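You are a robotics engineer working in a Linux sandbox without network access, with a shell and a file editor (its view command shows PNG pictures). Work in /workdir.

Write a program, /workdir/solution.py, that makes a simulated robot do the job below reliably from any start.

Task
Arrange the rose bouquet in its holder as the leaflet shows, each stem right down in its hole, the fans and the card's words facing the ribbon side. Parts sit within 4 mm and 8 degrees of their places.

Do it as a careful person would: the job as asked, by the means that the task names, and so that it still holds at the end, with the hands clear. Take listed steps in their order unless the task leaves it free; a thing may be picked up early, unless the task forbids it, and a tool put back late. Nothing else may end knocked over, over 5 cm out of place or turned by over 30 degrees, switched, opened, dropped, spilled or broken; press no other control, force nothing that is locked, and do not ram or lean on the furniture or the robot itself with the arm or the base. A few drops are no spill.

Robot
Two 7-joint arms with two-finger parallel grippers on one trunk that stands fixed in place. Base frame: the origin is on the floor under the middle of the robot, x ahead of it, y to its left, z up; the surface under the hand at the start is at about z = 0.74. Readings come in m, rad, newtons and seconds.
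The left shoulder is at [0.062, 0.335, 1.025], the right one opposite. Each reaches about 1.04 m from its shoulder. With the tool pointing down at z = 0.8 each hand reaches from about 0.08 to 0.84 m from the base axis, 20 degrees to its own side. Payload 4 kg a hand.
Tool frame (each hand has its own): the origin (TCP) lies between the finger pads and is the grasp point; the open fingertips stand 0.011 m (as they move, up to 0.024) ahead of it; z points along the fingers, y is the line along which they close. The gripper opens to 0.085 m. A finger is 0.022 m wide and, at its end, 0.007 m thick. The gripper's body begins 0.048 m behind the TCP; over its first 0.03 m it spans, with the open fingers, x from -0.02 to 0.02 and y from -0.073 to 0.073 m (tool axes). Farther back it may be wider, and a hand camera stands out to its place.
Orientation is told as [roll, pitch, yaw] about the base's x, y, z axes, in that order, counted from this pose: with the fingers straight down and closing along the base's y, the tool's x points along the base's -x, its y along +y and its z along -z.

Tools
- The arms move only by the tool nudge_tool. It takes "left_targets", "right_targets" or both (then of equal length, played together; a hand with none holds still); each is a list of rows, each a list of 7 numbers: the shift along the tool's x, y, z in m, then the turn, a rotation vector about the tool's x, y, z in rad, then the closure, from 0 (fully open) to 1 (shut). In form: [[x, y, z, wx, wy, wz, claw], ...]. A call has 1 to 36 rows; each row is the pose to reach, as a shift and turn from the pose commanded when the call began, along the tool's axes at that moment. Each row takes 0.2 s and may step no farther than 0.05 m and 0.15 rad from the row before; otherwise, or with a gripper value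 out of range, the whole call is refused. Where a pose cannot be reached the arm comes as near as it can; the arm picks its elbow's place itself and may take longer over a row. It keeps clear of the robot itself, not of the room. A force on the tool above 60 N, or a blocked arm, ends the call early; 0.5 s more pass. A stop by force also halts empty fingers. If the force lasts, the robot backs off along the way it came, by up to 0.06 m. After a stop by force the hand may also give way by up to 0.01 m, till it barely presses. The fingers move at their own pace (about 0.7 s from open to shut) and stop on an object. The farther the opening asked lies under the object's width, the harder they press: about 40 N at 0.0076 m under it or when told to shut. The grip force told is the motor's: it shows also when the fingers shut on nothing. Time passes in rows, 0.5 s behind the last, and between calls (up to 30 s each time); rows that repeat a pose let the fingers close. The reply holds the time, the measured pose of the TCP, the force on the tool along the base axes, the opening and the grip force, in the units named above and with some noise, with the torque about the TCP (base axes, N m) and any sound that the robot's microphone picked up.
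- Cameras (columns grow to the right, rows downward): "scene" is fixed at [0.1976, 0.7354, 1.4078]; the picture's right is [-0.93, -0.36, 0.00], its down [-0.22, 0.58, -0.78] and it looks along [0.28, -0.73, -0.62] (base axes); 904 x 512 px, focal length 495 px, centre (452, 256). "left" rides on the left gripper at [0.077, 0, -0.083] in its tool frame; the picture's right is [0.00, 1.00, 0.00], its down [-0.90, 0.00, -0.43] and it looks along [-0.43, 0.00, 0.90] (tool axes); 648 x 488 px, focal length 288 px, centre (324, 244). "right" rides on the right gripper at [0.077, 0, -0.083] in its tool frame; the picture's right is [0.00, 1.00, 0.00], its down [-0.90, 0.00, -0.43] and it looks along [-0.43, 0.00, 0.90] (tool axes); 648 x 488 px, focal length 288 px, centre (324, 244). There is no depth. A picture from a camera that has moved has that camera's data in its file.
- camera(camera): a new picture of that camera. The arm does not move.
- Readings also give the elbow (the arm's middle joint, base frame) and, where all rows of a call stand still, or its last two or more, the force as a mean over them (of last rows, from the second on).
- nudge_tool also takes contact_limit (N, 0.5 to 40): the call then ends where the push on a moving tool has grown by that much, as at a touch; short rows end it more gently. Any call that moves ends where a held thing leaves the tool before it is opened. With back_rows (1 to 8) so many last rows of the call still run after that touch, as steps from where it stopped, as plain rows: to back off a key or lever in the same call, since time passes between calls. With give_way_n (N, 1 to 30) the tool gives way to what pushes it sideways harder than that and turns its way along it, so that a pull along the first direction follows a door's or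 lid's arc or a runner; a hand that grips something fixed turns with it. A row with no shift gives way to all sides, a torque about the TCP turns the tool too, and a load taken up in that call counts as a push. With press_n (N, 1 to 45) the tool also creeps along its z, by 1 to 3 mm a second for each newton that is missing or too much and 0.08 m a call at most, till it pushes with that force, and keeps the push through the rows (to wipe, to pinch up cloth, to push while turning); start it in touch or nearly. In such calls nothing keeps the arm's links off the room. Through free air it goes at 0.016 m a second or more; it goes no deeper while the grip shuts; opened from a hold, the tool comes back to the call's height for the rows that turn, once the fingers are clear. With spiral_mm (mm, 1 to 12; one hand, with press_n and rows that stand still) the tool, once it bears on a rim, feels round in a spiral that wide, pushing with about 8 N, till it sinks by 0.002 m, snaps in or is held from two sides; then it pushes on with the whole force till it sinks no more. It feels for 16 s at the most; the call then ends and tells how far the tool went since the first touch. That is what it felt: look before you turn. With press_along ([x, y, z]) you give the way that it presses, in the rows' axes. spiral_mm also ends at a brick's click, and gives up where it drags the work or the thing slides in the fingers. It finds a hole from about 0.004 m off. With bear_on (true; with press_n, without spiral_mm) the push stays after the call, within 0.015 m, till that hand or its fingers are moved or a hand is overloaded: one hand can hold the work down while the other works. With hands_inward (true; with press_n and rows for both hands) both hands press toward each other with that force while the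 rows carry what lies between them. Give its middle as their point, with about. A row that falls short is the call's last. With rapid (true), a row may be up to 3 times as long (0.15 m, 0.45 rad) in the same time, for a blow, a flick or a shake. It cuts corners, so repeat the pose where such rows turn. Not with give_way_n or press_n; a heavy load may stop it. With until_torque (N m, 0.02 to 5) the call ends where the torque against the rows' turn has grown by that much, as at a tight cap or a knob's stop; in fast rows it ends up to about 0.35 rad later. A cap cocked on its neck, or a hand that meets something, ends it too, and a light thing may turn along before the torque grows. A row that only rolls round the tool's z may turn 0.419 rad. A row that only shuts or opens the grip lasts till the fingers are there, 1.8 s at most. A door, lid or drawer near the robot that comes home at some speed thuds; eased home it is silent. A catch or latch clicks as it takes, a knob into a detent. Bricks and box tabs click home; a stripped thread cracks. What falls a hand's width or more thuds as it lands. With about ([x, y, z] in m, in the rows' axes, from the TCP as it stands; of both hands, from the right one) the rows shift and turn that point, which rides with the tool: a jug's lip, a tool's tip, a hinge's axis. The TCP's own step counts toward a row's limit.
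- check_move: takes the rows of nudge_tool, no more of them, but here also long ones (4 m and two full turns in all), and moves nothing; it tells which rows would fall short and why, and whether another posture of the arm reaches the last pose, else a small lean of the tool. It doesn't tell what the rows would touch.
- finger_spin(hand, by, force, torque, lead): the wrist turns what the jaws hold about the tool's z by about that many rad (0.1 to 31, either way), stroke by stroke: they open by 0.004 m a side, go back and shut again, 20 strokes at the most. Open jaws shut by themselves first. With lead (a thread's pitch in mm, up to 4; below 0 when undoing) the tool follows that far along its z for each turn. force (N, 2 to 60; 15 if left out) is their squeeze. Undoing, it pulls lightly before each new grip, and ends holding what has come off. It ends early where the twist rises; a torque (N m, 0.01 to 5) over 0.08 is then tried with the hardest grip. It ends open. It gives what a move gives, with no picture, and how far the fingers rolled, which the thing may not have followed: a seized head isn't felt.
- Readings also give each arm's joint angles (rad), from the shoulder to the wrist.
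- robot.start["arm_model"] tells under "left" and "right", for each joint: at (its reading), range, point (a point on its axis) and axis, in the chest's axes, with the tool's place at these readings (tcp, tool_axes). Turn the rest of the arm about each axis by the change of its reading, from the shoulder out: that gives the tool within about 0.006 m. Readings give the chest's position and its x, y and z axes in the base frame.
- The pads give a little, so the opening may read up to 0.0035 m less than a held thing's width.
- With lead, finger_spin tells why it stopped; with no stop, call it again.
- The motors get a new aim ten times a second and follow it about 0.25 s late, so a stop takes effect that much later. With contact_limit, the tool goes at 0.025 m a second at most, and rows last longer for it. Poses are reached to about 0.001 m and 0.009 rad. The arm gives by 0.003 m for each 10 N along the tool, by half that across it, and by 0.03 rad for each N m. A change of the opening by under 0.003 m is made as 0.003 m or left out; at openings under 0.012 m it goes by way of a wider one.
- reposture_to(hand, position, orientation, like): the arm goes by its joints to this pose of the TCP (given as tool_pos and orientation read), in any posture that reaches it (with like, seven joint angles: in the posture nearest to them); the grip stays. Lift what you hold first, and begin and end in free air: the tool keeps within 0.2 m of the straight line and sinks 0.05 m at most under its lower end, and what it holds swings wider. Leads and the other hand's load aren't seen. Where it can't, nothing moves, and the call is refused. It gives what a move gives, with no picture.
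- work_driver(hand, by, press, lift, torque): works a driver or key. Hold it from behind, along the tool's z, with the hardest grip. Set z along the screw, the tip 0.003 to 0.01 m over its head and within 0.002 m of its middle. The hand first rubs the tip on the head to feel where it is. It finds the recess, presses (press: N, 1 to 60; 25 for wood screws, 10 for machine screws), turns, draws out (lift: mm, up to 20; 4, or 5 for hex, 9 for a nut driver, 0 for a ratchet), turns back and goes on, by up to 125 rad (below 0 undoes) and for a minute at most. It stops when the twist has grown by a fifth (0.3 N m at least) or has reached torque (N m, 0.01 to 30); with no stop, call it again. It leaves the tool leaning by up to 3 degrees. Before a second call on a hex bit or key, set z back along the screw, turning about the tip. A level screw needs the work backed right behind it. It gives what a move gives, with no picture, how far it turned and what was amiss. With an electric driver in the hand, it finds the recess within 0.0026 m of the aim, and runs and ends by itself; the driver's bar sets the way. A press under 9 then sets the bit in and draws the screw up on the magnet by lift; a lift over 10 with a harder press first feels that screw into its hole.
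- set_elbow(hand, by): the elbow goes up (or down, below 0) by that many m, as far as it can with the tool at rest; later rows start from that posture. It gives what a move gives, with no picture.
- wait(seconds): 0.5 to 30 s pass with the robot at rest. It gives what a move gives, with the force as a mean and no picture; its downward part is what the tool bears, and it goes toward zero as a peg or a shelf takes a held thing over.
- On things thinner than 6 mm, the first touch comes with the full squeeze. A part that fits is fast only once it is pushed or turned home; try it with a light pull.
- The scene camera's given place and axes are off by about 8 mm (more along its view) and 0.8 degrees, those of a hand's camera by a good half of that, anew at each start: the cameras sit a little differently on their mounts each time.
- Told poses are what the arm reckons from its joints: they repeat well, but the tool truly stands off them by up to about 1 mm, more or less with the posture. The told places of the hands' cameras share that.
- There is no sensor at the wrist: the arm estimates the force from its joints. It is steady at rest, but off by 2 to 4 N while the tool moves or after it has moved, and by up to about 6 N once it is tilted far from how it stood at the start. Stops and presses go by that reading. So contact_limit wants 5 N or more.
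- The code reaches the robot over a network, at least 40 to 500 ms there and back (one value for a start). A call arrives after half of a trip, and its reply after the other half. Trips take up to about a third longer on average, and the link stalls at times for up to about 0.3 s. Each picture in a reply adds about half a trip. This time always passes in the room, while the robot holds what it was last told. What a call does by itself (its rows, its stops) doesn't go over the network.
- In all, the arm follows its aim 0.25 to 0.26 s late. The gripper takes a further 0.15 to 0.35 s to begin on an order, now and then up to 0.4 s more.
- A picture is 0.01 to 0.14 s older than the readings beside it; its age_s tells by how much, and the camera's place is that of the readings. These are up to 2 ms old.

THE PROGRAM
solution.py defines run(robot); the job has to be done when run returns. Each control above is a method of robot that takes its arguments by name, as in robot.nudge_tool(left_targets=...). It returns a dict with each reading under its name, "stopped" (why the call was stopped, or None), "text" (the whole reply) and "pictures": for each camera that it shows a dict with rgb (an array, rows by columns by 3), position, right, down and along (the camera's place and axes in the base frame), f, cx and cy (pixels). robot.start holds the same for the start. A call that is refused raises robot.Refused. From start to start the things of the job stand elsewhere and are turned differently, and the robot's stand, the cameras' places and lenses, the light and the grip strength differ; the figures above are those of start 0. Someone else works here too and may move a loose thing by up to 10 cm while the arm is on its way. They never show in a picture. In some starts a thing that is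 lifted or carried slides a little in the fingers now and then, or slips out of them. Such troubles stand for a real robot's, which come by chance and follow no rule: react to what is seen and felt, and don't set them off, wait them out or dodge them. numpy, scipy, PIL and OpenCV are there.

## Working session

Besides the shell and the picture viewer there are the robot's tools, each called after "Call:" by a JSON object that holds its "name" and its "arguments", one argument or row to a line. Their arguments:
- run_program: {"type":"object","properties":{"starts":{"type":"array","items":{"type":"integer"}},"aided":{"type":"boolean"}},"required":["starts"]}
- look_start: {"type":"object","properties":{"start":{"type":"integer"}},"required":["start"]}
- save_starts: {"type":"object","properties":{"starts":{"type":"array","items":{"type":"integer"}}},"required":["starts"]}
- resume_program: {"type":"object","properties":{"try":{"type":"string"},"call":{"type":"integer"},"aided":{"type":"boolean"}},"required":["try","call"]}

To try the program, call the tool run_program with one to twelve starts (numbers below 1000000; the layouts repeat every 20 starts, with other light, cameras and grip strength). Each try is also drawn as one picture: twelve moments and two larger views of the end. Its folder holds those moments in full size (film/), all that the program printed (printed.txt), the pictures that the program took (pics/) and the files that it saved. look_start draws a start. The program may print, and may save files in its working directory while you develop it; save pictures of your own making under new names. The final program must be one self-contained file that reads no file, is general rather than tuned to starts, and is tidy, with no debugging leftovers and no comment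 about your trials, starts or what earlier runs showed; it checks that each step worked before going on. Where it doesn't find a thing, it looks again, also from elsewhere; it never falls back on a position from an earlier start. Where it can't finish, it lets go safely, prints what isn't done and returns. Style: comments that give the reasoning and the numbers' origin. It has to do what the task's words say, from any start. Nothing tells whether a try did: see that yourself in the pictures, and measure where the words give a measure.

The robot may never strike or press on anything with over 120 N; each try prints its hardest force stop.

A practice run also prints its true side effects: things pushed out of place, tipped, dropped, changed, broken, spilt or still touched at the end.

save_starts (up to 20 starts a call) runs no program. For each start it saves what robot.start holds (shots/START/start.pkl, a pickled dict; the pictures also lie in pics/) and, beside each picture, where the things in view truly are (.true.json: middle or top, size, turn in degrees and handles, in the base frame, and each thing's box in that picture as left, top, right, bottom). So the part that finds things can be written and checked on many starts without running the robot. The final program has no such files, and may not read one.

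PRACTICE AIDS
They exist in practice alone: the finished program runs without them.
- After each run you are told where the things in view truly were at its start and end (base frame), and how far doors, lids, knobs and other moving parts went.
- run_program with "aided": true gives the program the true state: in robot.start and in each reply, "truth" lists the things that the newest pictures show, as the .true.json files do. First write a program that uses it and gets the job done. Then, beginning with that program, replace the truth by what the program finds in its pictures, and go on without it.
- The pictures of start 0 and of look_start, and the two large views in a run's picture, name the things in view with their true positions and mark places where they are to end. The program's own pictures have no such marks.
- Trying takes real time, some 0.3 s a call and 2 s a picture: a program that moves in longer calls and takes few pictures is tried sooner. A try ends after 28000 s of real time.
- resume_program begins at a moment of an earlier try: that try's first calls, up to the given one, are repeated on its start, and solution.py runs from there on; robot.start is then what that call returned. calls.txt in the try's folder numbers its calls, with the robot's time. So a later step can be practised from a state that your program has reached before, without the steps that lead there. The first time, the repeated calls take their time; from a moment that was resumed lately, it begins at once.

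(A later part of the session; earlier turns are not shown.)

```bash
cd /workdir && cat src/d_things.py src/e_survey.py
```

```text
# ----------------------------------------------------------------------------------------------
# The things of the job. Their sizes were measured in close pictures from the hands' cameras.
# ----------------------------------------------------------------------------------------------

TABLE, BOARD = 0.740, 0.748          # the table's top, and that of the boards that the parts come on


def sphere(count):
    """Directions spread evenly over all sides."""
    steps = np.arange(count) + 0.5
    return heading(steps * np.pi * (3 - np.sqrt(5)), np.arcsin(1 - 2 * steps / count)).T


def lattice(x, y, z):
    return np.stack(np.meshgrid(x, y, z, indexing="ij"), -1).reshape(-1, 3)


def sleeve(radius, low, high, rings, around=6):
    """Points that wind round the z axis."""
    angles = np.arange(rings * around) * (2 * np.pi / around + 0.1)
    return np.column_stack([radius * np.cos(angles), radius * np.sin(angles), np.linspace(low, high, len(angles))])


def outline(corners, spacing):
    """Points along the closed line through these corners."""
    corners = np.asarray(corners, float)
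    return np.vstack([np.linspace(a, b, int(length(b - a) / spacing) + 1, endpoint=False)
                      for a, b in zip(corners, np.roll(corners, -1, 0))])


@dataclass(eq=False)
class Grip:
    """A way to hold a part."""
    place: np.ndarray      # the tool's pose in the part's frame
    width: float           # the part's width there
    cost: float
    final: bool            # whether the part can be set into the holder with it

    @property
    def opening(self):
        """5 mm to spare on each side covers the error of a close look."""
        return np.clip(self.width + 0.010, 0.016, FULL_OPENING)

    @property
    def release(self):
        """Fingers that let go are centred on the part and need less room."""
        return np.clip(self.width + 0.006, 0.013, FULL_OPENING)


def grips(height, width, slants, reaches, final, flips=(0,), cost=0.0):
    """Grips across the part's y at a point of its z. The tool comes from above, slanted about that y
    by so many degrees, and the fingertips reach so far past the point; the first reach is the best."""
    found = []
    for slant, (rank, reach), flip in itertools.product(slants, enumerate(reaches), flips):
        axes = turn(flip * Z) @ turn(slant * DEG * Y) @ TOOL_AT_REST
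        place = pose(height * Z + axes[:, 2] * (reach - fingertip(width)), axes)
        found.append(Grip(place, width, cost + 0.4 * rank + final * abs(slant) / 50, final))
    return found


def both_ways(*slants):
    return sorted({sign * slant for slant in slants for sign in (-1, 1)})


@dataclass(eq=False)
class Bed:
    """A way to put a part down on a spot of the table whose x points at the shoulder."""
    release: np.ndarray    # its pose when the fingers open
    rest: np.ndarray       # and when it has settled
    cost: float


@dataclass(eq=False)
class Mark:
    """Points of a thing that have a colour; with a weight below zero, points that don't have it."""
    colour: str
    weight: float
    points: np.ndarray
    flat: bool = False     # they lie on a sheet across the thing's y


@dataclass(eq=False)
class Kind:
    """A sort of thing, in its own frame."""
    name: str
    solids: list           # the room that it takes
    marks: list            # its looks
    colours: set           # all the colours that it may show
    middle: np.ndarray     # the point that a fit turns it about
    telling: int = None    # so many of the first marks tell whether it is there
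    grips: list = ()
    turns: tuple = (0,)    # the turns about its z that leave it the same
    size: float = 0.0      # its length along z
    bare: float = 0.0      # how much of that is bare stem
    beds: list = ()
    sure: float = 0.35     # the score that tells it from what only looks like it


@dataclass(eq=False)
class Thing:
    kind: Kind
    place: np.ndarray
    score: float = 1.0     # how well the last pictures of it agreed, from -1 to 1
    standing: bool = False  # whether its stem is in a hole
    laid: int = 0          # how often the robot has laid it down

    @property
    def middle(self):
        return carry(self.place, self.kind.middle)

    @property
    def certain(self):
        return self.score > self.kind.sure

    @property
    def axis(self):
        return self.place[:3, 2]

    def solids(self, place=None):
        return [solid.at(self.place if place is None else place) for solid in self.kind.solids]


# Whatever has a stem has its origin at the stem's tip and its z along the stem. The card and the
# fans face along their -y.
ALL_ROUND = tuple(np.arange(24) * 15 * DEG)
STEM = 0.0047


def flower_beds(size, thickness, lying):
    """For a flower that lies with its axis so many degrees off the upright. The wrist comes at it best
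    if its head points 70 degrees beside the shoulder. Where the hand is in the way, one end is set
    down and the other falls."""
    def on_table(tilt):
        axes = turn(tilt * DEG * Y)
        lowest = min(-STEM / 2, 0.8 * size * axes[2, 2] - thickness / 2 * axes[0, 2], size * axes[2, 2] - thickness / 3)
        return pose([-size / 2, 0, -lowest], axes)

    return [Bed(spun(aside * DEG) @ on_table(lying + off), spun(aside * DEG) @ on_table(lying), abs(abs(aside) - 70) / 60 + abs(off) / 15)
            for aside in both_ways(20, 45, 70, 95) for off in (0, -20, -45, 20)]


def rose(colour):
    head = np.vstack([sleeve(radius, s, s, 1, 9) @ turn(100 * s * Z) for s, radius in
                      ((0.080, 0.011), (0.086, 0.0155), (0.093, 0.0175), (0.100, 0.018), (0.106, 0.0145), (0.094, 0.007))])
    return Kind(f"{colour} rose",
                [Solid.rod(0.0025, 0, 0.047), Solid.rod(0.015, 0.047, 0.076), Solid.rod(0.0205, 0.076, 0.108)],
                [Mark(colour, 1, head), Mark("green", 1, sleeve(0, 0.004, 0.05, 3)), Mark("green", 0.5, sleeve(0.006, 0.054, 0.070, 2))],
                {colour, "green", "sage"}, 0.094 * Z, telling=1, turns=ALL_ROUND, size=0.108, bare=0.045,
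                beds=flower_beds(0.108, 0.041, 80),
                grips=grips(0.094, 0.041, both_ways(0, 15, 30, 40, 50, 60), (0.014, 0.009, 0.004), True)
                + grips(0.094, 0.041, both_ways(75, 90, 110, 130), (0.012, 0.007), False)
                + grips(0.030, STEM, both_ways(90, 103), (0.006, 0.004), False, cost=0.5)
                + grips(0.022, STEM, both_ways(60, 77, 120, 135, 150), (0.005, 0.001), False, cost=0.5))


RED, PINK, WHITE = ROSES = rose("red"), rose("pink"), rose("white")

EUCALYPTUS = Kind("eucalyptus sprig", [Solid.rod(0.0025, 0, 0.064), Solid.rod(0.015, 0.064, 0.158)],
                  [Mark("green", 1, sleeve(0, 0.04, 0.153, 6)), Mark("green", 0.5, sleeve(0, 0.003, 0.04, 2)),
                   Mark("sage", 1, sleeve(0.005, 0.066, 0.154, 8)), Mark("green", -0.3, sleeve(0.011, 0.005, 0.055, 3)),
                   Mark("green", -0.2, np.outer([-0.010, -0.007, -0.004, 0.163, 0.166, 0.169], Z))],
                  {"green", "sage"}, 0.110 * Z, telling=1, turns=ALL_ROUND, size=0.158, bare=0.064,
                  beds=flower_beds(0.158, 0.030, 90),
                  grips=grips(0.144, 0.029, both_ways(0, 15, 30, 40, 50, 60), (0.011, 0.005, 0.001), True)
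                  + [grip for height in (0.085, 0.11, 0.14) for grip in grips(height, 0.029, both_ways(65, 90, 115), (0.008, 0.004), False)]
                  + [grip for height in (0.02, 0.038) for grip in grips(height, STEM, both_ways(65, 90, 115), (0.005,), False, cost=0.5)])

CARD_PLATE = [[x, 0, z] for x, z in ((-0.025, 0.123), (0.025, 0.123), (0.025, 0.157), (-0.025, 0.157))]
CARD = Kind("card", [Solid.rod(0.0025, 0, 0.12), Solid.box((-0.028, 0.028), (-0.002, 0.002), (0.12, 0.16))],
            [Mark("white", 1, outline(CARD_PLATE, 0.005), True), Mark("gold", 0.5, sleeve(0, 0.025, 0.115, 3))],
            {"white", "gold", "pink", "crimson"}, 0.14 * Z, telling=1, size=0.160, bare=0.12,
            grips=grips(0.147, 0.002, both_ways(0, 15, 30, 45, 60), (0.011,), True, (0, np.pi)))


def fan_points(radii, angles):
    """Points on the fan's leaf, which spreads from 43 mm up its stick."""
    radii, angles = (grid.ravel() for grid in np.meshgrid(radii, np.multiply(angles, DEG)))
    return np.column_stack([radii * np.sin(angles), 0 * radii, 0.043 + radii * np.cos(angles)])


FAN = Kind("fan", [Solid.rod(0.0025, 0, 0.05)] + [Solid.box((-half, half), (-0.004, 0.004), z) for half, z in
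                                                  ((0.018, (0.043, 0.085)), (0.038, (0.085, 0.13)), (0.060, (0.13, 0.19)))],
           [Mark("crimson", 1, fan_points(np.linspace(0.015, 0.13, 8), [-20, -10, 0, 10, 20]), True),
            Mark("gold", 0.7, fan_points([0.143], np.linspace(-22, 22, 15)), True)],
           {"crimson", "gold", "red", "pink"}, 0.13 * Z, telling=1, size=0.190, bare=0.043, sure=0.6,
           grips=grips(0.176, 0.004, both_ways(0, 15, 30, 45), (0.011,), True, (0, np.pi)))


def strip(name, height):
    """A foam strip: its origin is in the middle of its top, its x along it.

    To set it in, the fingers take only its top 14 mm, since the strip in the next bay is no more than
    20 mm lower. One that has toppled is taken by another face and stood on its end, where the
    fingers can get at its top.
    """
    middle, half = -height / 2 * Z, np.array([0.104, 0.022, height / 2])
    section = lattice(0, [-0.02, 0.02], [-0.002, 0.002 - height])
    edges = [np.linspace(-0.102 * X, 0.102 * X, 18) + corner for corner in section]
    edges += [outline(section[[0, 1, 3, 2]], 0.012) + end * X for end in (-0.102, 0.102)]
    found = []
    for quarter, slant, along in itertools.product(range(4), both_ways(0, 15, 30, 45, 60), both_ways(0, 0.02, 0.04, 0.06, 0.085)):
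        if slant * along > 0 if abs(slant) >= 45 else quarter == 0:     # a hand that slants far leans outward
            face = pose(middle + along * X, turn(quarter * np.pi / 2 * X))
            depths = np.array([0.022] if quarter else [0.014, 0.011])
            reaches = (depths - 0.011 * np.sin(abs(slant) * DEG)) / np.cos(slant * DEG)
            for grip in grips(half[2 - quarter % 2], 2 * half[1 + quarter % 2], [slant], reaches, quarter == 0):
                cost = 15 * abs(along) if grip.final else 2 + 15 * abs(abs(along) - 0.06)
                found.append(replace(grip, place=face @ grip.place, cost=grip.cost + cost))
    upright = [(spun(yaw * DEG) @ pose(height * Z), 0) for yaw in range(0, 180, 30)]
    on_end = [(spun(aside * DEG) @ pose(0.104 * Z - middle[2] * X, turn(90 * DEG * Y)), 1.5) for aside in both_ways(0, 35, 70, 105)]
    return Kind(name, [Solid(pose(middle), half)], [Mark("green", 1, np.vstack(edges))], {"green", "sage"}, 0 * Z,
                turns=(0, np.pi), size=height, sure=0.6, grips=found,
                beds=[Bed(place, place, cost) for place, cost in upright + on_end])


LOW, MEDIUM, TALL = STRIPS = strip("low strip", 0.044), strip("medium strip", 0.064), strip("tall strip", 0.084)
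STRIP_HOLES = {LOW: [-0.052, 0, 0.052], MEDIUM: [-0.078, -0.026, 0.026, 0.078], TALL: [-0.090, -0.046, 0, 0.046, 0.090]}

# The holder's origin is on the table under its middle; the ribbon is on its -y side. Its sides
# slope up from the low front to the high back, behind which the fans' sockets stand.
HOLDER_FLOOR = 0.006
BAYS = {LOW: -0.057, MEDIUM: -0.008, TALL: 0.041}
STRIP_DEPTHS = {LOW: 0.037, MEDIUM: 0.050, TALL: 0.064}      # how far the rim rises beside each bay
SOCKETS = np.array([[-0.066, 0.075, 0.070], [0.066, 0.075, 0.070]])


def holder_rim(out, down=0.0):
    """Points this far outside the inner edge of the holder's gold rim."""
    x, front, back = 0.1045 + out, -0.0792 - out, 0.0632 + out
    return outline([[-x, front, 0.0305], [x, front, 0.0305], [x, back, 0.0685], [-x, back, 0.0685]], 0.012) - down * Z


HOLDER = Kind("holder",
              [Solid.box((-0.1085, 0.1085), y, (0, top)) for y, top in (((-0.088, -0.079), 0.032), ((0.063, 0.068), 0.070))]
              + [Solid.box((side * 0.1045, side * 0.1085), y, (0, top)) for side in (-1, 1) for y, top in
                 (((-0.080, -0.033), 0.043), ((-0.033, 0.016), 0.056), ((0.016, 0.064), 0.069))]
              + [Solid.rod(0.008, socket * [1, 1, 0.3], socket) for socket in SOCKETS]
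              + [Solid.box((-0.1085, 0.1085), (-0.08, 0.064), (0, HOLDER_FLOOR))],
              [Mark("crimson", 1, holder_rim(-0.0014)), Mark("crimson", -1, holder_rim(0.0014)), Mark("gold", 0.4, holder_rim(0.0018)),
               Mark("crimson", 0.4, holder_rim(-0.003, 0.012)), Mark("crimson", -0.3, holder_rim(0.008, -0.003)),
               Mark("gold", 0.1, np.vstack([sleeve(0.0055, 0, 0, 1) + socket for socket in SOCKETS]))],
              {"crimson", "gold", "red", "pink", "white"}, 0.04 * Z)

# The rack's origin is on the table under its middle; its four rails run along its y. The stems
# go through the rails and stand on the board.
RAIL_X = np.array([-0.11625, -0.03875, 0.03875, 0.11625])
RACK_HOLES = lattice(RAIL_X, [-0.078, 0, 0.078], BOARD - TABLE)
RACK = Kind("rack", [Solid.box((x - 0.012, x + 0.012), (-0.09, 0.09), (0, 0.030)) for x in RAIL_X]
            + [Solid.box((-0.145, 0.145), (-0.112, 0.112), (0, BOARD - TABLE))],
            [Mark("pine", 1, lattice(np.add.outer(RAIL_X, [-0.009, 0.009]).ravel(), np.linspace(-0.087, 0.087, 9), 0.030)),
             Mark("pine", -1, lattice(np.linspace(-0.0775, 0.0775, 3), np.linspace(-0.1, 0.1, 7), 0.008)),
             Mark("pine", -0.5, lattice(np.linspace(-0.135, 0.135, 10), [-0.106, 0.106], 0.008))], set(), 0 * Z)

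# The block that a fan stands in at first, in that fan's frame.
FAN_STAND = Solid.box((-0.016, 0.016), (-0.016, 0.016), (-0.008, 0.029))

# The leaflet's origin is in the middle of its lower edge; it leans back along its x by 30 degrees.
LEAFLET_FACE = pose(axes=turn(30 * DEG * Y))
LEAFLET = Kind("leaflet", [Solid.box((0, 0.004), (-0.212, 0.212), (0, 0.307)).at(LEAFLET_FACE),
                           Solid.box((0, 0.197), (-0.212, 0.212), (0, 0.004))],
               [Mark("wood", sign, carry(LEAFLET_FACE, points)) for sign, gap in ((-1, -0.004), (1, 0.005)) for points in
                (lattice(0, np.linspace(-0.2, 0.2, 20), 0) - gap * np.array([0.5, 0, 0.9]),
                 lattice(0, [-0.21 - gap, 0.21 + gap], np.linspace(0.005, 0.15, 10)))],
               {"white", "green", "sage", "red", "pink", "crimson", "gold"}, 0 * Z)

# The table's origin is its near right corner. Walls stand behind it and on its right.
TABLE_DEPTH, TABLE_WIDTH = 0.825, 1.55
TABLE_TOP = Kind("table", [Solid.box((0, TABLE_DEPTH), (0, TABLE_WIDTH), (-0.2, 0)),
                           Solid.box((TABLE_DEPTH, 1.5), (-1, 2), (-0.2, 2)), Solid.box((-1, 1.5), (-1, 0.01), (-0.2, 2))],
                 [Mark("wood", np.sign(inside), points) for inside in (0.008, -0.008) for points in
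                  (lattice(inside, np.linspace(0.05, 1.2, 20), 0), lattice(np.linspace(0.05, 0.6, 20), inside, 0))],
                 set(), 0.6 * Y)
< truncated lines 275-525 >
...ing.place, thing.place @ pose(thing.kind.size * Z, turn(np.pi * X))]
        places = np.vstack([flip @ pose(np.outer(np.arange(-0.09, 0.09, 0.003), Z)) for flip in flips])
        return places[np.argmax(self.rate(thing.kind.marks, 1.5, places))]

    def refit(self, thing, heads=()):
        """A part that is known roughly, fitted anew."""
        kind = thing.kind
        if thing.standing:
            return self.stood(replace(thing, place=pose(thing.place[:3, 3], frame(Z, thing.place[:3, 0]))), thing.place[None, :3, 3])
        fits = [self.refine(kind, thing.place, 0.003, 0.04)]
        if kind in ROSES:
            places, ratings = self.directions(fits[0], kind.marks[1:], heads)
            fits.append(self.refine(kind, places[np.argmax(ratings)], 0.001, 0.03))
        elif kind is EUCALYPTUS:
            fits.append(self.refine(kind, self.slide(fits[0]), 0.002, 0.02))
        return self.best_of(fits)

    # ---- the single things; each finder returns its best guess, and the score tells how good it is

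    def find_table(self):
        spots = lattice(np.arange(0.1, 0.42, 0.01), np.arange(-1, -0.55, 0.01), TABLE)
        return self.find_level(TABLE_TOP, spots, np.arange(-6, 7, 2) * DEG, 4)

    def find_leaflet(self):
        spots = lattice(np.arange(0.45, 0.9, 0.012), np.arange(-0.3, 0.3, 0.03), TABLE)
        return self.find_level(LEAFLET, spots, np.arange(-40, 41, 4) * DEG, 4)

    def find_rack(self):
        spots = lattice(np.arange(0.3, 0.7, 0.009), np.arange(-0.52, -0.05, 0.02), TABLE)
        return self.find_level(RACK, spots, np.arange(-24, 25, 4) * DEG, 3)

    def find_holder(self):
        spots = self.peaks("crimson", TABLE + 0.02, 22, 0.03, 10)
        spots = (spots[:, None] * [1, 1, 0] + lattice([-0.01, 0.01], [-0.01, 0.01], TABLE)).reshape(-1, 3)
        return self.find_level(HOLDER, spots, np.arange(0, 360, 6) * DEG, 4)

    def find_card(self, holes):
        places = pose(holes[:, None], turn(np.outer(np.arange(-180, 0, 8) * DEG, Z)))
        ratings = np.array([self.rate(CARD.marks, 3, row) for row in places])
        return self.best_of([self.stood(Thing(CARD, places[n, np.argmax(ratings[n])]), holes)
                             for n in np.argsort(ratings.max(1))[-5:]])

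    def find_fan(self):
        """Both sides of a fan look alike; the one toward the robot is taken as its front."""
        spots = self.peaks("crimson", BOARD + 0.16, 3, 0.009, 300)
        found = self.find_level(FAN, spots - 0.16 * Z, np.arange(-180, 0, 10) * DEG, 2.5, 16)
        return found and replace(self.refine(FAN, found.place, [0.002, 0.002, 0], 0.03), standing=True)

    def find_heads(self, kind, count, holes):
        """Rose heads of a colour. Each one is taken out of the evidence before the next is sought."""
        colour = kind.marks[0].colour
        ball = [Mark(colour, 1, sphere(40) * 0.0165 + kind.middle), Mark(colour, 0.3, sphere(8) * 0.007 + kind.middle)]
        spots = self.peaks(colour, np.arange(0.758, 0.92, 0.009), 5, 0.014, 12 * count)
        places, heads = pose(spots - kind.middle), []
        for _ in range(min(count, len(spots))):
            best = places[np.argsort(self.rate(ball, 1, places))[-2:]]
            head = self.best_of([self.refine(kind, place, 0.004, 0, ball) for place in best], ball)
            if head.certain and head.middle[2] > TABLE + 0.008:
                heads.append(self.stood(head, holes) or head)
                # Where the light is strong, a pink head looks white.
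                self.explain([Solid.rod(0.0195, 0.078, 0.110).at(head.place)], {colour, "white"}, 0)
        return heads

    def find_stems(self, heads):
        """Gives each head its stem. The clearest stem is settled first and is then no other's."""
        roses, middles = [], np.array([head.middle for head in heads])
        while heads:
            guesses = [self.directions(head, head.kind.marks[1:], middles[length(middles - head.middle) > 0]) for head in heads]
            best = int(np.argmax([ratings.max() for _, ratings in guesses]))
            head, (places, ratings) = heads[best], guesses[best]
            roses.append(replace(head, place=self.refine(head.kind, places[np.argmax(ratings)], 0, 0.03, head.kind.marks[1:]).place))
            self.explain(roses[-1].solids()[:2], {"green", "sage"}, 0)
            heads = heads[:best] + heads[best + 1:]
        return roses

    def find_sprig(self, holes):
        fits = []
        for spot in self.peaks("sage", np.arange(0.755, 0.95, 0.009), 3, 0.025, 4):
            places, ratings = self.directions(Thing(EUCALYPTUS, pose(spot - EUCALYPTUS.middle)), EUCALYPTUS.marks)
            fits.append(self.refit(Thing(EUCALYPTUS, places[np.argmax(ratings)])))
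        found = self.best_of(fits)
        if found and abs(found.axis[2]) > 0.95:       # it can be upright only in a hole
            return self.stood(Thing(EUCALYPTUS, pose([*found.middle[:2], BOARD])), holes) or found
        return found

    def find_upright_strip(self, kind, holes):
        """A strip by the row of holes in its top."""
        own, best, found = np.array(STRIP_HOLES[kind]), 1.5, None
        for (a, b), (first, second) in itertools.product(itertools.combinations(holes, 2), itertools.combinations(own, 2)):
            if abs(second - first - length(b - a)) < 0.002:
                gaps = length((a + np.outer(own - first, unit(b - a)))[:, None] - holes)
                met = gaps.min(1) < 0.004
                along, middle = np.polyfit(own[met], holes[gaps.argmin(1)[met]], 1)
                place = pose(middle, frame(Z - along * along[2], along))
                # A part of a longer row has holes where this strip would have none.
                on_it = (np.abs(carry(inverse(place), holes)) < [0.115, 0.005, 0.005]).all(1).sum()
                score = self.agreement(kind.marks, place)
                merit = 2 * met.sum() - on_it + 6 * (score - 0.8)
                if merit > best and middle[2] - kind.size > TABLE - 0.005:
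                    best, found = merit, Thing(kind, place, score)
        return found

    def find_toppled_strip(self, kind):
        """A strip by its outline: lying level on any face if that fits, or else leaning on something."""
        centre, half = kind.solids[0].place[:3, 3], kind.solids[0].half
        spots = self.peaks("green", np.arange(0.762, 0.86, 0.012), 7, 0.012, 30)
        if not len(spots):
            return None
        fits, yaws = [], spun(np.arange(0, 180, 8) * DEG)
        coarse = [replace(mark, points=mark.points[::4]) for mark in kind.marks]
        for up, height in zip(np.eye(3), half):
            places = pose(np.array([[*spot[:2], ground + height] for spot in spots for ground in (TABLE, BOARD)]))
            places = (places[:, None] @ yaws @ pose(axes=frame(up).T) @ pose(-centre)).reshape(-1, 4, 4)
            fits.append(self.refine(kind, places[np.argmax(self.rate(coarse, 3, places))], [0.008, 0.008, 0.002], [0, 0, 0.06], about=centre))
        leaning = (pose(spots[:4])[:, None] @ pose(axes=Rotation.random(800, 0).as_matrix()) @ pose(-centre)).reshape(-1, 4, 4)
        starts = [fit.place for fit in fits] + list(leaning[np.argsort(self.rate(coarse, 3, leaning))[-3:]])
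        level = self.best_of(fits)
        free = self.best_of([self.refine(kind, self.refine(kind, place, 0.008, 0.15, about=centre).place, 0.002, 0.04, about=centre)
                             for place in starts])
        fit = free if free.score > level.score + 0.05 else level
        # Its top is the face that shows holes; if none does, it is the lowest one.
        rolls = np.arange(0, 2 * np.pi, np.pi / 2 if half[1] == half[2] else np.pi)
        places = fit.place @ pose(centre, turn(np.outer(rolls, X))) @ pose(-centre)
        votes = -1.5 * places[:, 2, 2]
        for view in self.views:
            holes, dots = view.project(carry(places, np.outer(STRIP_HOLES[kind], X))), dark_dots(view)
            facing = np.einsum("ni,ni->n", unit(view.eye - places[:, :3, 3]), places[:, :3, 2]) > 0.1
            votes += facing * (length(holes[:, :, None] - dots).min(2, initial=99) < 6).sum(1)
        return replace(fit, place=places[np.argmax(votes)])

    def words_in_front(self, card):
        """Above zero if the card's words are on the side that this pose takes for its front, below
        zero if they are on the other. They vary the brightness by a tenth and more; its back is blank."""
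        points, vote = carry(card, lattice(np.linspace(-0.018, 0.018, 24), 0, np.linspace(0.129, 0.151, 14))), 0
        for view in self.views:
            facing = unit(points.mean(0) - view.eye) @ card[:3, 1]
            if abs(facing) > 0.25 and view.sees(points.mean(0), []):
                grey = cv2.remap(view.rgb[..., 1], view.project(points[None].astype(np.float32)), None, cv2.INTER_LINEAR)
                vote += facing * np.clip(grey.std() / (grey.mean() + 1) - 0.05, -0.04, 0.04)
        return vote

    def find_held(self, kind, hold, grip):
        """The pose of a held part from its bare stem, in maps of change. It can only have pivoted in the grip."""
        seen = min(kind.bare - 0.006, 0.08)
        marks = [Mark("change", 1, sleeve(0, 0.005, seen, 6)), Mark("change", -0.6, sleeve(0.006, 0.002, seen - 0.005, 6)),
                 Mark("change", 0.2, sleeve(0, 0.001, 0.006, 1)), Mark("change", -0.2, sleeve(0, -0.006, -0.001, 1))]
        pivot = (grip.place[2, 3] + grip.place[2, 2] * 0.01) * Z
        twists = turn(lattice(np.arange(-12, 13, 1.5), np.arange(-45, 46, 1.5), 0) * DEG)
        places = pose(carry(hold, pivot), twists) @ shifted(hold, -carry(hold, pivot))
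        best = places[np.argmax(self.rate(marks[:2], 2, places))]
        slides = best @ pose(np.outer(np.arange(-0.02, 0.02, 0.002), Z))
        best = slides[np.argmax(self.rate(marks, 1, slides))]
        for shift, twist in ((0.0015, 0.03), (0.0005, 0.01)):
            best = self.refine(kind, best, shift, twist, marks, seen / 2 * Z).place
        # Every picture must show the stem end at the same point.
        before, beyond = (self.sample("change", 0.7, carry(best[None], sleeve(0, *span, 1))).mean((1, 2)) > 0
                          for span in ((0.003, 0.009), (-0.009, -0.003)))
        # The stem tells nothing of the turn about itself; the pads set that.
        place = pose(best[:3, 3], frame(best[:3, 2], hold[:3, 0]))
        return Thing(kind, place, self.agreement(marks[:1], place) * (before.sum() >= len(self.views) - 1 and not beyond.any()))

    def holes(self):
        """The places of the dark dots on green that three or more pictures agree on."""
        rays = []
        for view, maps in zip(self.views, self.maps):
            dots = dark_dots(view)
            round_about = cv2.blur(maps["green"], (13, 13))[dots[:, 1].astype(int), dots[:, 0].astype(int)]
            rays.append(view.rays(dots[round_about > 200]))
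        eyes, guesses = np.array([view.eye for view in self.views]), [np.zeros((0, 3))]
        for i, k in itertools.combinations(range(len(eyes)), 2):
            a, b = np.repeat(rays[i], len(rays[k]), 0), np.tile(rays[k], (len(rays[i]), 1))
            normal = np.cross(a, b)
            reach = (np.cross(eyes[k] - eyes[i], b) * normal).sum(1) / np.maximum(length(normal), 0.01) ** 2
            points = eyes[i] + a * reach[:, None]
            meet = (np.abs(unit(normal) @ (eyes[k] - eyes[i])) < 0.002) & (length(normal) > 0.2)
            guesses.append(points[meet & (points[:, 2] > TABLE) & (points[:, 2] < 0.9)])
        guesses, found = np.vstack(guesses), []
        while len(guesses):
            misses = [np.c_[length(np.cross((guesses - eye)[:, None], ways)), np.ones(len(guesses))]
                      for eye, ways in zip(eyes, rays)]
            support = np.maximum(1 - (np.array([miss.min(1) for miss in misses]) / 0.0025) ** 2, 0)
            best = np.argmax(support.sum(0))
            if support[:, best].sum() < 2.3:
                break
            seen = [(n, np.argmin(misses[n][best])) for n in np.flatnonzero(support[:, best])]
            found.append(meeting_point([eyes[n] for n, _ in seen], [rays[n][m] for n, m in seen]))
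            for n, m in seen:
                rays[n] = np.delete(rays[n], m, 0)
            guesses = guesses[support.sum(0) >= 2.3]
        return np.reshape(found, (-1, 3))


def find_held_strip(view, kind, hold):
    """The pose of a held strip from its holes, in a picture of the holding hand that is placed in the
    tool's frame. The strip can only have slid and pivoted between the pads."""
    holes, dots = np.outer(STRIP_HOLES[kind], X), dark_dots(view)

    def misses(moves):
        """Each hole's distance from the nearest dot in pixels, and the move's size, which counts a little."""
        places = pose(moves[..., :1] * X + moves[..., 1:2] * Z, turn(moves[..., 2:] * Y)) @ hold
        gaps = length(view.project(carry(places, holes))[..., None, :] - dots).min(-1, initial=8)
        return np.concatenate([gaps, moves / [0.01, 0.01, 0.2]], -1), places

    moves = lattice(np.arange(-0.02, 0.0201, 0.001), np.arange(-0.016, 0.0121, 0.001), np.arange(-26, 27, 2) * DEG)
    best = moves[np.argmin(length(misses(moves)[0]))]
    gaps, place = misses(least_squares(lambda move: misses(move)[0], best, x_scale=[0.001, 0.001, 0.02]).x)
    return Thing(kind, place, float((gaps[:len(holes)] < 5).sum() >= 2))


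def meeting_point(eyes, rays):
    """The point nearest to all these sight lines."""
    across = np.eye(3) - np.einsum("ni,nj->nij", rays, rays)
    return np.linalg.lstsq(across.sum(0), np.einsum("nij,nj->i", across, eyes), rcond=None)[0]


def dark_dots(view):
    """The centres of small dark spots that are lighter on all sides: holes, 2 to 5 pixels in radius."""
    grey = view.rgb[..., 1].astype(np.float32) + 4
    core = cv2.GaussianBlur(grey, (0, 0), 1.2)
    ground = cv2.morphologyEx(cv2.GaussianBlur(grey, (0, 0), 0.8), cv2.MORPH_CLOSE,
                              cv2.getStructuringElement(cv2.MORPH_ELLIPSE, (15, 15)))
    depth = 1 - core / ground
    labels, _ = ndimage.label(depth > 0.5 * np.maximum(cv2.dilate(depth, np.ones((9, 9))), 0.3))
    dots = []
    for number, (rows, columns) in enumerate(ndimage.find_objects(labels), 1):
        inside = min(rows.start, columns.start) > 3 and rows.stop < len(grey) - 3 and columns.stop < grey.shape[1] - 3
        high, wide = rows.stop - rows.start, columns.stop - columns.start
        if not inside or min(high, wide) < 2 or max(high, wide) > min(14, 2.5 * min(high, wide)):
            continue
        window = np.s_[rows.start - 2:rows.stop + 2, columns.start - 2:columns.stop + 2]
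        peak = depth[window][labels[window] == number].max()
        if peak > 0.25 and np.isin(labels[window], (0, number)).all():
            row, column = ndimage.center_of_mass(np.maximum(depth[window] - 0.3 * peak, 0))
            dots.append([columns.start - 2 + column, rows.start - 2 + row])
    return np.reshape(dots, (-1, 2))
```

```bash
cd /workdir && cat src/f_scene.py src/g_cell.py
```

```text
# ----------------------------------------------------------------------------------------------
# What is known to be where
# ----------------------------------------------------------------------------------------------

SHOULDERS = Solid.box((-0.3, 0.14), (-0.42, 0.42), (0.5, 1.1))
# Until the table has been seen, all of it is taken as occupied up to the height of the fans, and
# its far side up to that of the leaflet; beyond that come the walls.
UNSEEN = [Solid.box((0.15, 1.5), (-1.5, 1.5), (0.5, TABLE)), Solid.box((0.2, 1.1), (-0.7, 0.7), (TABLE, 0.97)),
          Solid.box((0.7, 1.1), (-0.7, 0.7), (TABLE, 1.02)), Solid.box((1.02, 1.5), (-1.5, 1.5), (0.5, 2.5)),
          Solid.box((-0.5, 1.5), (-1.5, -0.63), (0.5, 2.5))]


class Scene:
    def __init__(self):
        self.table = self.leaflet = self.rack = self.holder = None
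        self.slots = arrangement()
        self.loose = []        # the parts that are neither in their slots nor in a hand
        self.stands = []

    def parts(self):
        return self.loose + [slot.part for slot in self.slots if slot.part]

    def open_slots(self):
        return [slot for slot in self.slots if not slot.part]

    def open_holes(self):
        return [slot for slot in self.open_slots() if slot.depth and (not slot.foam or slot.foam.part)]

    def solids(self, *without):
        if not self.holder:
            return [SHOULDERS] + UNSEEN
        things = [self.table, self.leaflet, self.rack, self.holder] + self.parts()
        return [SHOULDERS] + self.stands + [solid for thing in things if thing not in without for solid in thing.solids()]

    def goal(self, slot):
        """The pose of the slot's part when it is right down."""
        return (self.rack if slot.in_rack else self.holder).place @ pose(slot.mouth - slot.depth * Z)

    def heads(self, without=None):
        return [part.middle for part in self.loose if part.kind in ROSES and part is not without]

    def find_furniture(self, views):
        """Finds the table, the leaflet, the rack and the holder, or follows them if they are known."""
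        survey = Survey(views)
        table = self.table or survey.find_table()
        survey.confine(table)
        leaflet = survey.find_leaflet()
        if self.holder:
            self.leaflet = leaflet if leaflet.score > 0.3 else self.leaflet
            survey.explain(self.leaflet.solids(), LEAFLET.colours, 3, True)
            self.follow(survey, self.rack)
            self.follow(survey, self.holder)
            return
        survey.explain(leaflet.solids(), LEAFLET.colours, 3, True)
        rack, holder = survey.find_rack(), survey.find_holder()
        for kind, thing in zip((TABLE_TOP, LEAFLET, RACK, HOLDER), (table, leaflet, rack, holder)):
            if not thing or thing.score < 0.2:
                raise Setback(f"the {kind.name} is not to be seen")
        self.table, self.leaflet, self.rack, self.holder = table, leaflet, rack, holder

    def survey(self, views):
        survey = Survey(views)
        survey.confine(self.table)
        survey.explain(self.leaflet.solids(), LEAFLET.colours, 3, True)
        return survey

    # ---- the holder and the rack

    def put(self, base, place):
        """Takes note that the holder or the rack stands here, with all that stands in it."""
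        floor = base.solids()[-1]
        for part in self.parts():
            if part.standing and floor.distance(np.r_[part.place[:2, 3], TABLE]) < 0.015:
                part.place = place @ inverse(base.place) @ part.place
        base.place = place

    def looks(self, base):
        """The holder is taken as one thing with the strips that are in it."""
        strips = [slot for slot in self.slots if slot.part and slot.kind in STRIPS and base is self.holder]
        edges = lattice(np.linspace(-0.1, 0.1, 9), [-0.019, 0.019], 0)
        return replace(base.kind, marks=base.kind.marks + [Mark("green", 0.5, slot.mouth + edges) for slot in strips])

    def follow(self, survey, base):
        """Looks whether the holder or the rack fits the pictures much better somewhere else, and returns whether it does."""
        looks, place = self.looks(base), base.place
        steps, yaw = np.arange(-0.12, 0.125, 0.012), np.arctan2(place[1, 0], place[0, 0])
        here = survey.refine(looks, place, [0.002, 0.002, 0], [0, 0, 0.01])
        if here.score > 0.25 and length(here.middle - base.middle) < 0.005:
            return False
        found = survey.find_level(looks, place[:3, 3] + lattice(steps, steps, 0), yaw + np.arange(-42, 43, 6) * DEG, 4)
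        corners = lattice([-0.1, 0.1], [-0.07, 0.07], 0)
        moved = found.score > max(0.25, survey.agreement(looks.marks, place) + 0.15) and \
            length(carry(found.place, corners) - carry(place, corners)).max() > 0.005
        if moved:
            self.put(base, found.place)
        return moved

    def parking(self, kind):
        """The holes of the rack that have nothing near them, as slots for a part of this kind."""
        others = [solid for part in self.loose for solid in part.solids()]
        rooms = clearance(carry(self.rack.place, RACK_HOLES)[:, None] + np.outer([0.03, 0.06, 0.1], Z), others)
        return [Slot(0, f"{kind.name} in the rack", kind, hole + RACK_DEPTH * Z, RACK_DEPTH, in_rack=True) for hole in RACK_HOLES[rooms > 0.03]]

    def measure_holes(self, survey):
        """Sets the holder by its sockets, and each open hole by its dark dot. Returns the slots that were seen."""
        self.put(self.holder, survey.refine(self.looks(self.holder), self.holder.place, [0.002, 0.002, 0], [0, 0, 0.01]).place)
        dots, found = [dark_dots(view) for view in survey.views], {}
        for slot in self.open_holes():
            mouth = carry(self.holder.place, slot.mouth)
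            spots = [view.on_level(pixels, mouth[2]) for view, pixels in zip(survey.views, dots) if len(pixels)]
            spots = np.reshape([some[np.argmin(length(some - mouth))] for some in spots], (-1, 3))
            spots = spots[length(spots - mouth) < 0.006]
            if len(spots):
                agreeing = length(spots - np.median(spots, 0)) < 0.0015
                if agreeing.any():
                    found[slot] = spots[agreeing].mean(0)
        sockets = [spot for slot, spot in found.items() if slot.kind is FAN]
        if len(sockets) == 2:
            axes = frame(Z, sockets[1] - sockets[0])
            self.put(self.holder, pose(np.mean(sockets, 0) - axes @ SOCKETS.mean(0), axes))
        for slot, spot in found.items():
            slot.mouth = carry(inverse(self.holder.place), spot)
        return list(found)

    def check_slot(self, survey, slot, seen):
        """Whether the slot's part is to be seen in its place, or None if it is hidden."""
        part = slot.part
        if part.kind in STRIPS:
            holes = [other for other in self.slots if other.foam is slot]
            return any(hole.part for hole in holes) or sum(hole in seen for hole in holes) >= 2
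        own = survey.of(part, self.solids(part))
        if not own.views:
            return None
        fit = own.refit(part)
        if fit.score < 0.1 or fit.axis[2] < np.cos(12 * DEG):
            return False
        part.place = fit.place
        return True

    # ---- the loose parts

    def still_there(self, part, view):
        """Whether a picture from close by shows anything but bare wood where the part is thought to be.
        Its colour can't be asked for: the hand's shadow may turn it black."""
        return Survey([view]).rate(part.kind.marks[:1], 1, part.place[None])[0] > -0.45

    def take_stock(self, survey, wanted):
        """Fits the wanted ones of the loose parts anew, and seeks all that are missing or in doubt."""
        holes = survey.holes() if any(slot.kind in STRIPS for slot in self.open_slots()) else None
        survey.explain(self.holder.solids()[:-1 if self.slots[2].part else None], HOLDER.colours)
        for slot in self.slots:
            if slot.part:
                survey.explain(slot.part.solids(), slot.kind.colours, 1)
        for part in wanted:
            own = survey.of(part, self.solids(part))
            if len(own.views) > 1 and part.kind in STRIPS:
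                part.score = 0
            elif len(own.views) > 1:
                fit = own.refit(part, self.heads(part))
                part.place, part.score = fit.place if fit.certain else part.place, fit.score
        missing = collections.Counter(slot.kind for slot in self.open_slots())
        missing.subtract(part.kind for part in self.loose if part.certain)
        if max(missing.values(), default=0) > 0:
            for part in self.loose:
                if part.certain:
                    survey.explain(part.solids(), part.kind.colours, 0)
            self.seek(survey, missing, holes)
        for part in self.loose:
            if part.kind is CARD and survey.words_in_front(part.place) < 0:
                part.place = part.place @ spun(np.pi)

    def seek(self, survey, missing, foam_holes):
        """The large things come first, since they could pass for the small ones and not the other way round."""
        holes = np.vstack([carry(self.rack.place, RACK_HOLES)] + [self.goal(slot)[:3, 3] for slot in self.open_holes()])

        def add(part):
            doubted = [old for old in self.loose if old.kind is part.kind and not old.certain]
            if doubted:
                old = min(doubted, key=lambda old: length(old.middle - part.middle))
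                part.laid = old.laid
                self.loose.remove(old)
            self.loose.append(part)
            missing[part.kind] -= 1

        def take(part):
            own = part and survey.of(part, [])
            if part and len(own.views) > 1:
                part.score = own.agreement(part.kind.marks[:1], part.place)
                if part.certain:
                    add(part)
                    survey.explain(part.solids(), part.kind.colours, 2 if part.kind in (CARD, FAN) else 0)
                    if part.kind is FAN:
                        self.stands.append(FAN_STAND.at(part.place))

        for kind in STRIPS[::-1]:
            if missing[kind] > 0:
                known = [solid for part in self.parts() if part.kind in STRIPS and part.certain for solid in part.solids()]
                take(survey.find_upright_strip(kind, foam_holes[clearance(foam_holes[:, None], known) > 0.006]))
        for kind in STRIPS[::-1]:
            if missing[kind] > 0:
                take(survey.find_toppled_strip(kind))
        for _ in range(missing[FAN]):
            take(survey.find_fan())
        if missing[CARD] > 0:
            take(survey.find_card(holes))
        heads = [head for kind in ROSES if missing[kind] > 0 for head in survey.find_heads(kind, missing[kind], holes)]
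        standing = [head for head in heads if head.standing]
        survey.explain([solid for rose in standing for solid in rose.solids()], {"green", "sage"}, 0)
        for _ in range(missing[EUCALYPTUS]):
            take(survey.find_sprig(holes))
        for rose in standing + survey.find_stems([head for head in heads if not head.standing]):
            add(rose)


# ----------------------------------------------------------------------------------------------
# Moving about and looking
# ----------------------------------------------------------------------------------------------

# A target is put 11 degrees beside the tool's z: in the middle of what the fingers leave free.
SIGHT = np.array([-np.sin(11 * DEG), 0, np.cos(11 * DEG)])


class Cell:
    """Both arms, and how they get about among the things on the table."""

    def __init__(self, robot):
        self.robot, self.scene = robot, Scene()
        readings = dict(robot.start)
        self.left, self.right = Arm(robot, "left", readings), Arm(robot, "right", readings)

    def other(self, arm):
        return self.right if arm is self.left else self.left

    def resting_posture(self, arm):
        """Drawn back and swung to the arm's own side, high over the table."""
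        swing = np.sign(arm.shoulder[1] * arm.joint_axes[0, 2]) * 0.35
        return np.r_[swing, HIGH_POSTURE, np.clip(arm.angles[6], -2, 2)]

    def unfold(self):
        """Brings both arms from whatever posture they start in to the elbow-up one."""
        for arm in (self.right, self.left):
            arm.glide(shifted(arm.tool, Z * max(0, 1.12 - arm.tool[2, 3])))
            arm.reposture(self.resting_posture(arm))

    def reach(self, arm, goal, make_way=True):
        """Takes the arm to a posture, if there is a way; the other arm makes way if it has to."""
        other = self.other(arm)
        way = None
        if arm.room(goal[None], other.solids())[0] > 0.03 or not make_way:
            way = arm.route(goal, self.scene.solids() + other.solids())
        if way is None and make_way and self.rest(other):
            way = arm.route(goal, self.scene.solids() + other.solids())
        if way is not None:
            arm.follow(way)
        return way is not None

    def travel(self, arm, goal, make_way=True):
        if not self.reach(arm, goal, make_way):
            raise Setback(f"no clear way for the {arm.side} arm")

    def rest(self, arm):
        return self.reach(arm, self.resting_posture(arm), make_way=False)

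    def snap(self, arm):
        picture = self.robot.camera(camera=arm.side)["pictures"][arm.side]
        own = [solid.at(arm.tool) for solid in finger_solids(arm.width) + HAND_SOLIDS[:1]]
        own += arm.load.solids(arm.tool @ arm.hold) if arm.load else []
        return View(picture, arm, own + self.other(arm).solids())

    def viewpoint(self, arm, target, azimuth, slope, distance, solids):
        """A posture that looks at the target from about this side, slope and distance, or None.

        The picture is best upright, with the fingers beyond the target; where the arm can't do
        that, it is rolled, and then the viewpoint is shifted.
        """
        shifts = itertools.product((0, 0.2, -0.2, 0.4), (1, 0.85, 1.2, 1.4), (0, 0.3, -0.3), np.arange(-3, 5) * np.pi / 4)
        costs, tools = [], []
        for steeper, farther, aside, roll in shifts:
            outward = heading(azimuth + aside, min(slope + steeper, 1.55))
            axes = frame(-outward, -Z) @ turn(roll * Z) @ frame(SIGHT, X).T
            tools.append(pose(target + outward * distance * farther - axes @ CAMERA_PLACE, axes))
            costs.append(4 * abs(steeper) + 3 * abs(farther - 1) + 2 * abs(aside) + 0.35 * abs(roll))
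        for batch in np.array_split(np.argsort(costs), 12):
            postures, reached = arm.solve(np.array(tools)[batch])
            if reached.any():
                postures, cost = postures[reached], np.array(costs)[batch][reached]
                cost += 0.15 * np.abs(postures - arm.angles).max(1) + 100 * (arm.room(postures, solids) < 0.025)
                if cost.min() < 100:
                    return postures[np.argmin(cost)]
        return None

    def round_about(self, arm, target, slope, distance, count):
        """Sights from all sides of the target, turned so that the least is in their way."""
        solids = [solid for solid in self.scene.solids() if solid.distance(target) > 0.01]
        facing = np.arctan2(*(arm.shoulder - target)[1::-1])
        rings = [facing + (share + np.arange(count)) * 2 * np.pi / count for share in (0, 0.5, 0.25, 0.75)]
        azimuths = min(rings, key=lambda ring: sum(any(solid.hides(target + distance * heading(azimuth, slope), target)
                                                       for solid in solids) for azimuth in ring))
        return [(target, azimuth, slope, distance) for azimuth in azimuths]

    def look(self, arm, sights):
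        """Pictures from these (target, azimuth, slope, distance), in the order that winds the wrist least."""
        postures = [self.viewpoint(arm, *sight, self.scene.solids()) for sight in sights]
        postures = sorted((p for p in postures if p is not None), key=lambda p: p[6])
        if postures and abs(postures[-1][6] - arm.angles[6]) < abs(postures[0][6] - arm.angles[6]):
            postures.reverse()
        views = [self.snap(arm) for posture in postures if self.reach(arm, posture)]
        if len(views) < 2:
            raise Setback(f"the {arm.side} camera can't get a look")
        return views


def overview(middle, phase=0.0):
    """Sights that cover half the table. The slanting ones tell heights; the steep ones see between
    the things, and they aim apart, without which the camera's mount could not be told from them."""
    ring = [(middle, phase + n * np.pi / 3, 57 * DEG, 0.42) for n in range(6)]
    offsets = [[0.08, 0.13, 0], [-0.08, -0.13, 0], [0.1, -0.1, 0], [-0.1, 0.1, 0]]
    return ring + [(middle + offset, phase + azimuth * DEG, 80 * DEG, 0.38) for offset, azimuth in zip(offsets, (90, 270, 180, 0))]
```

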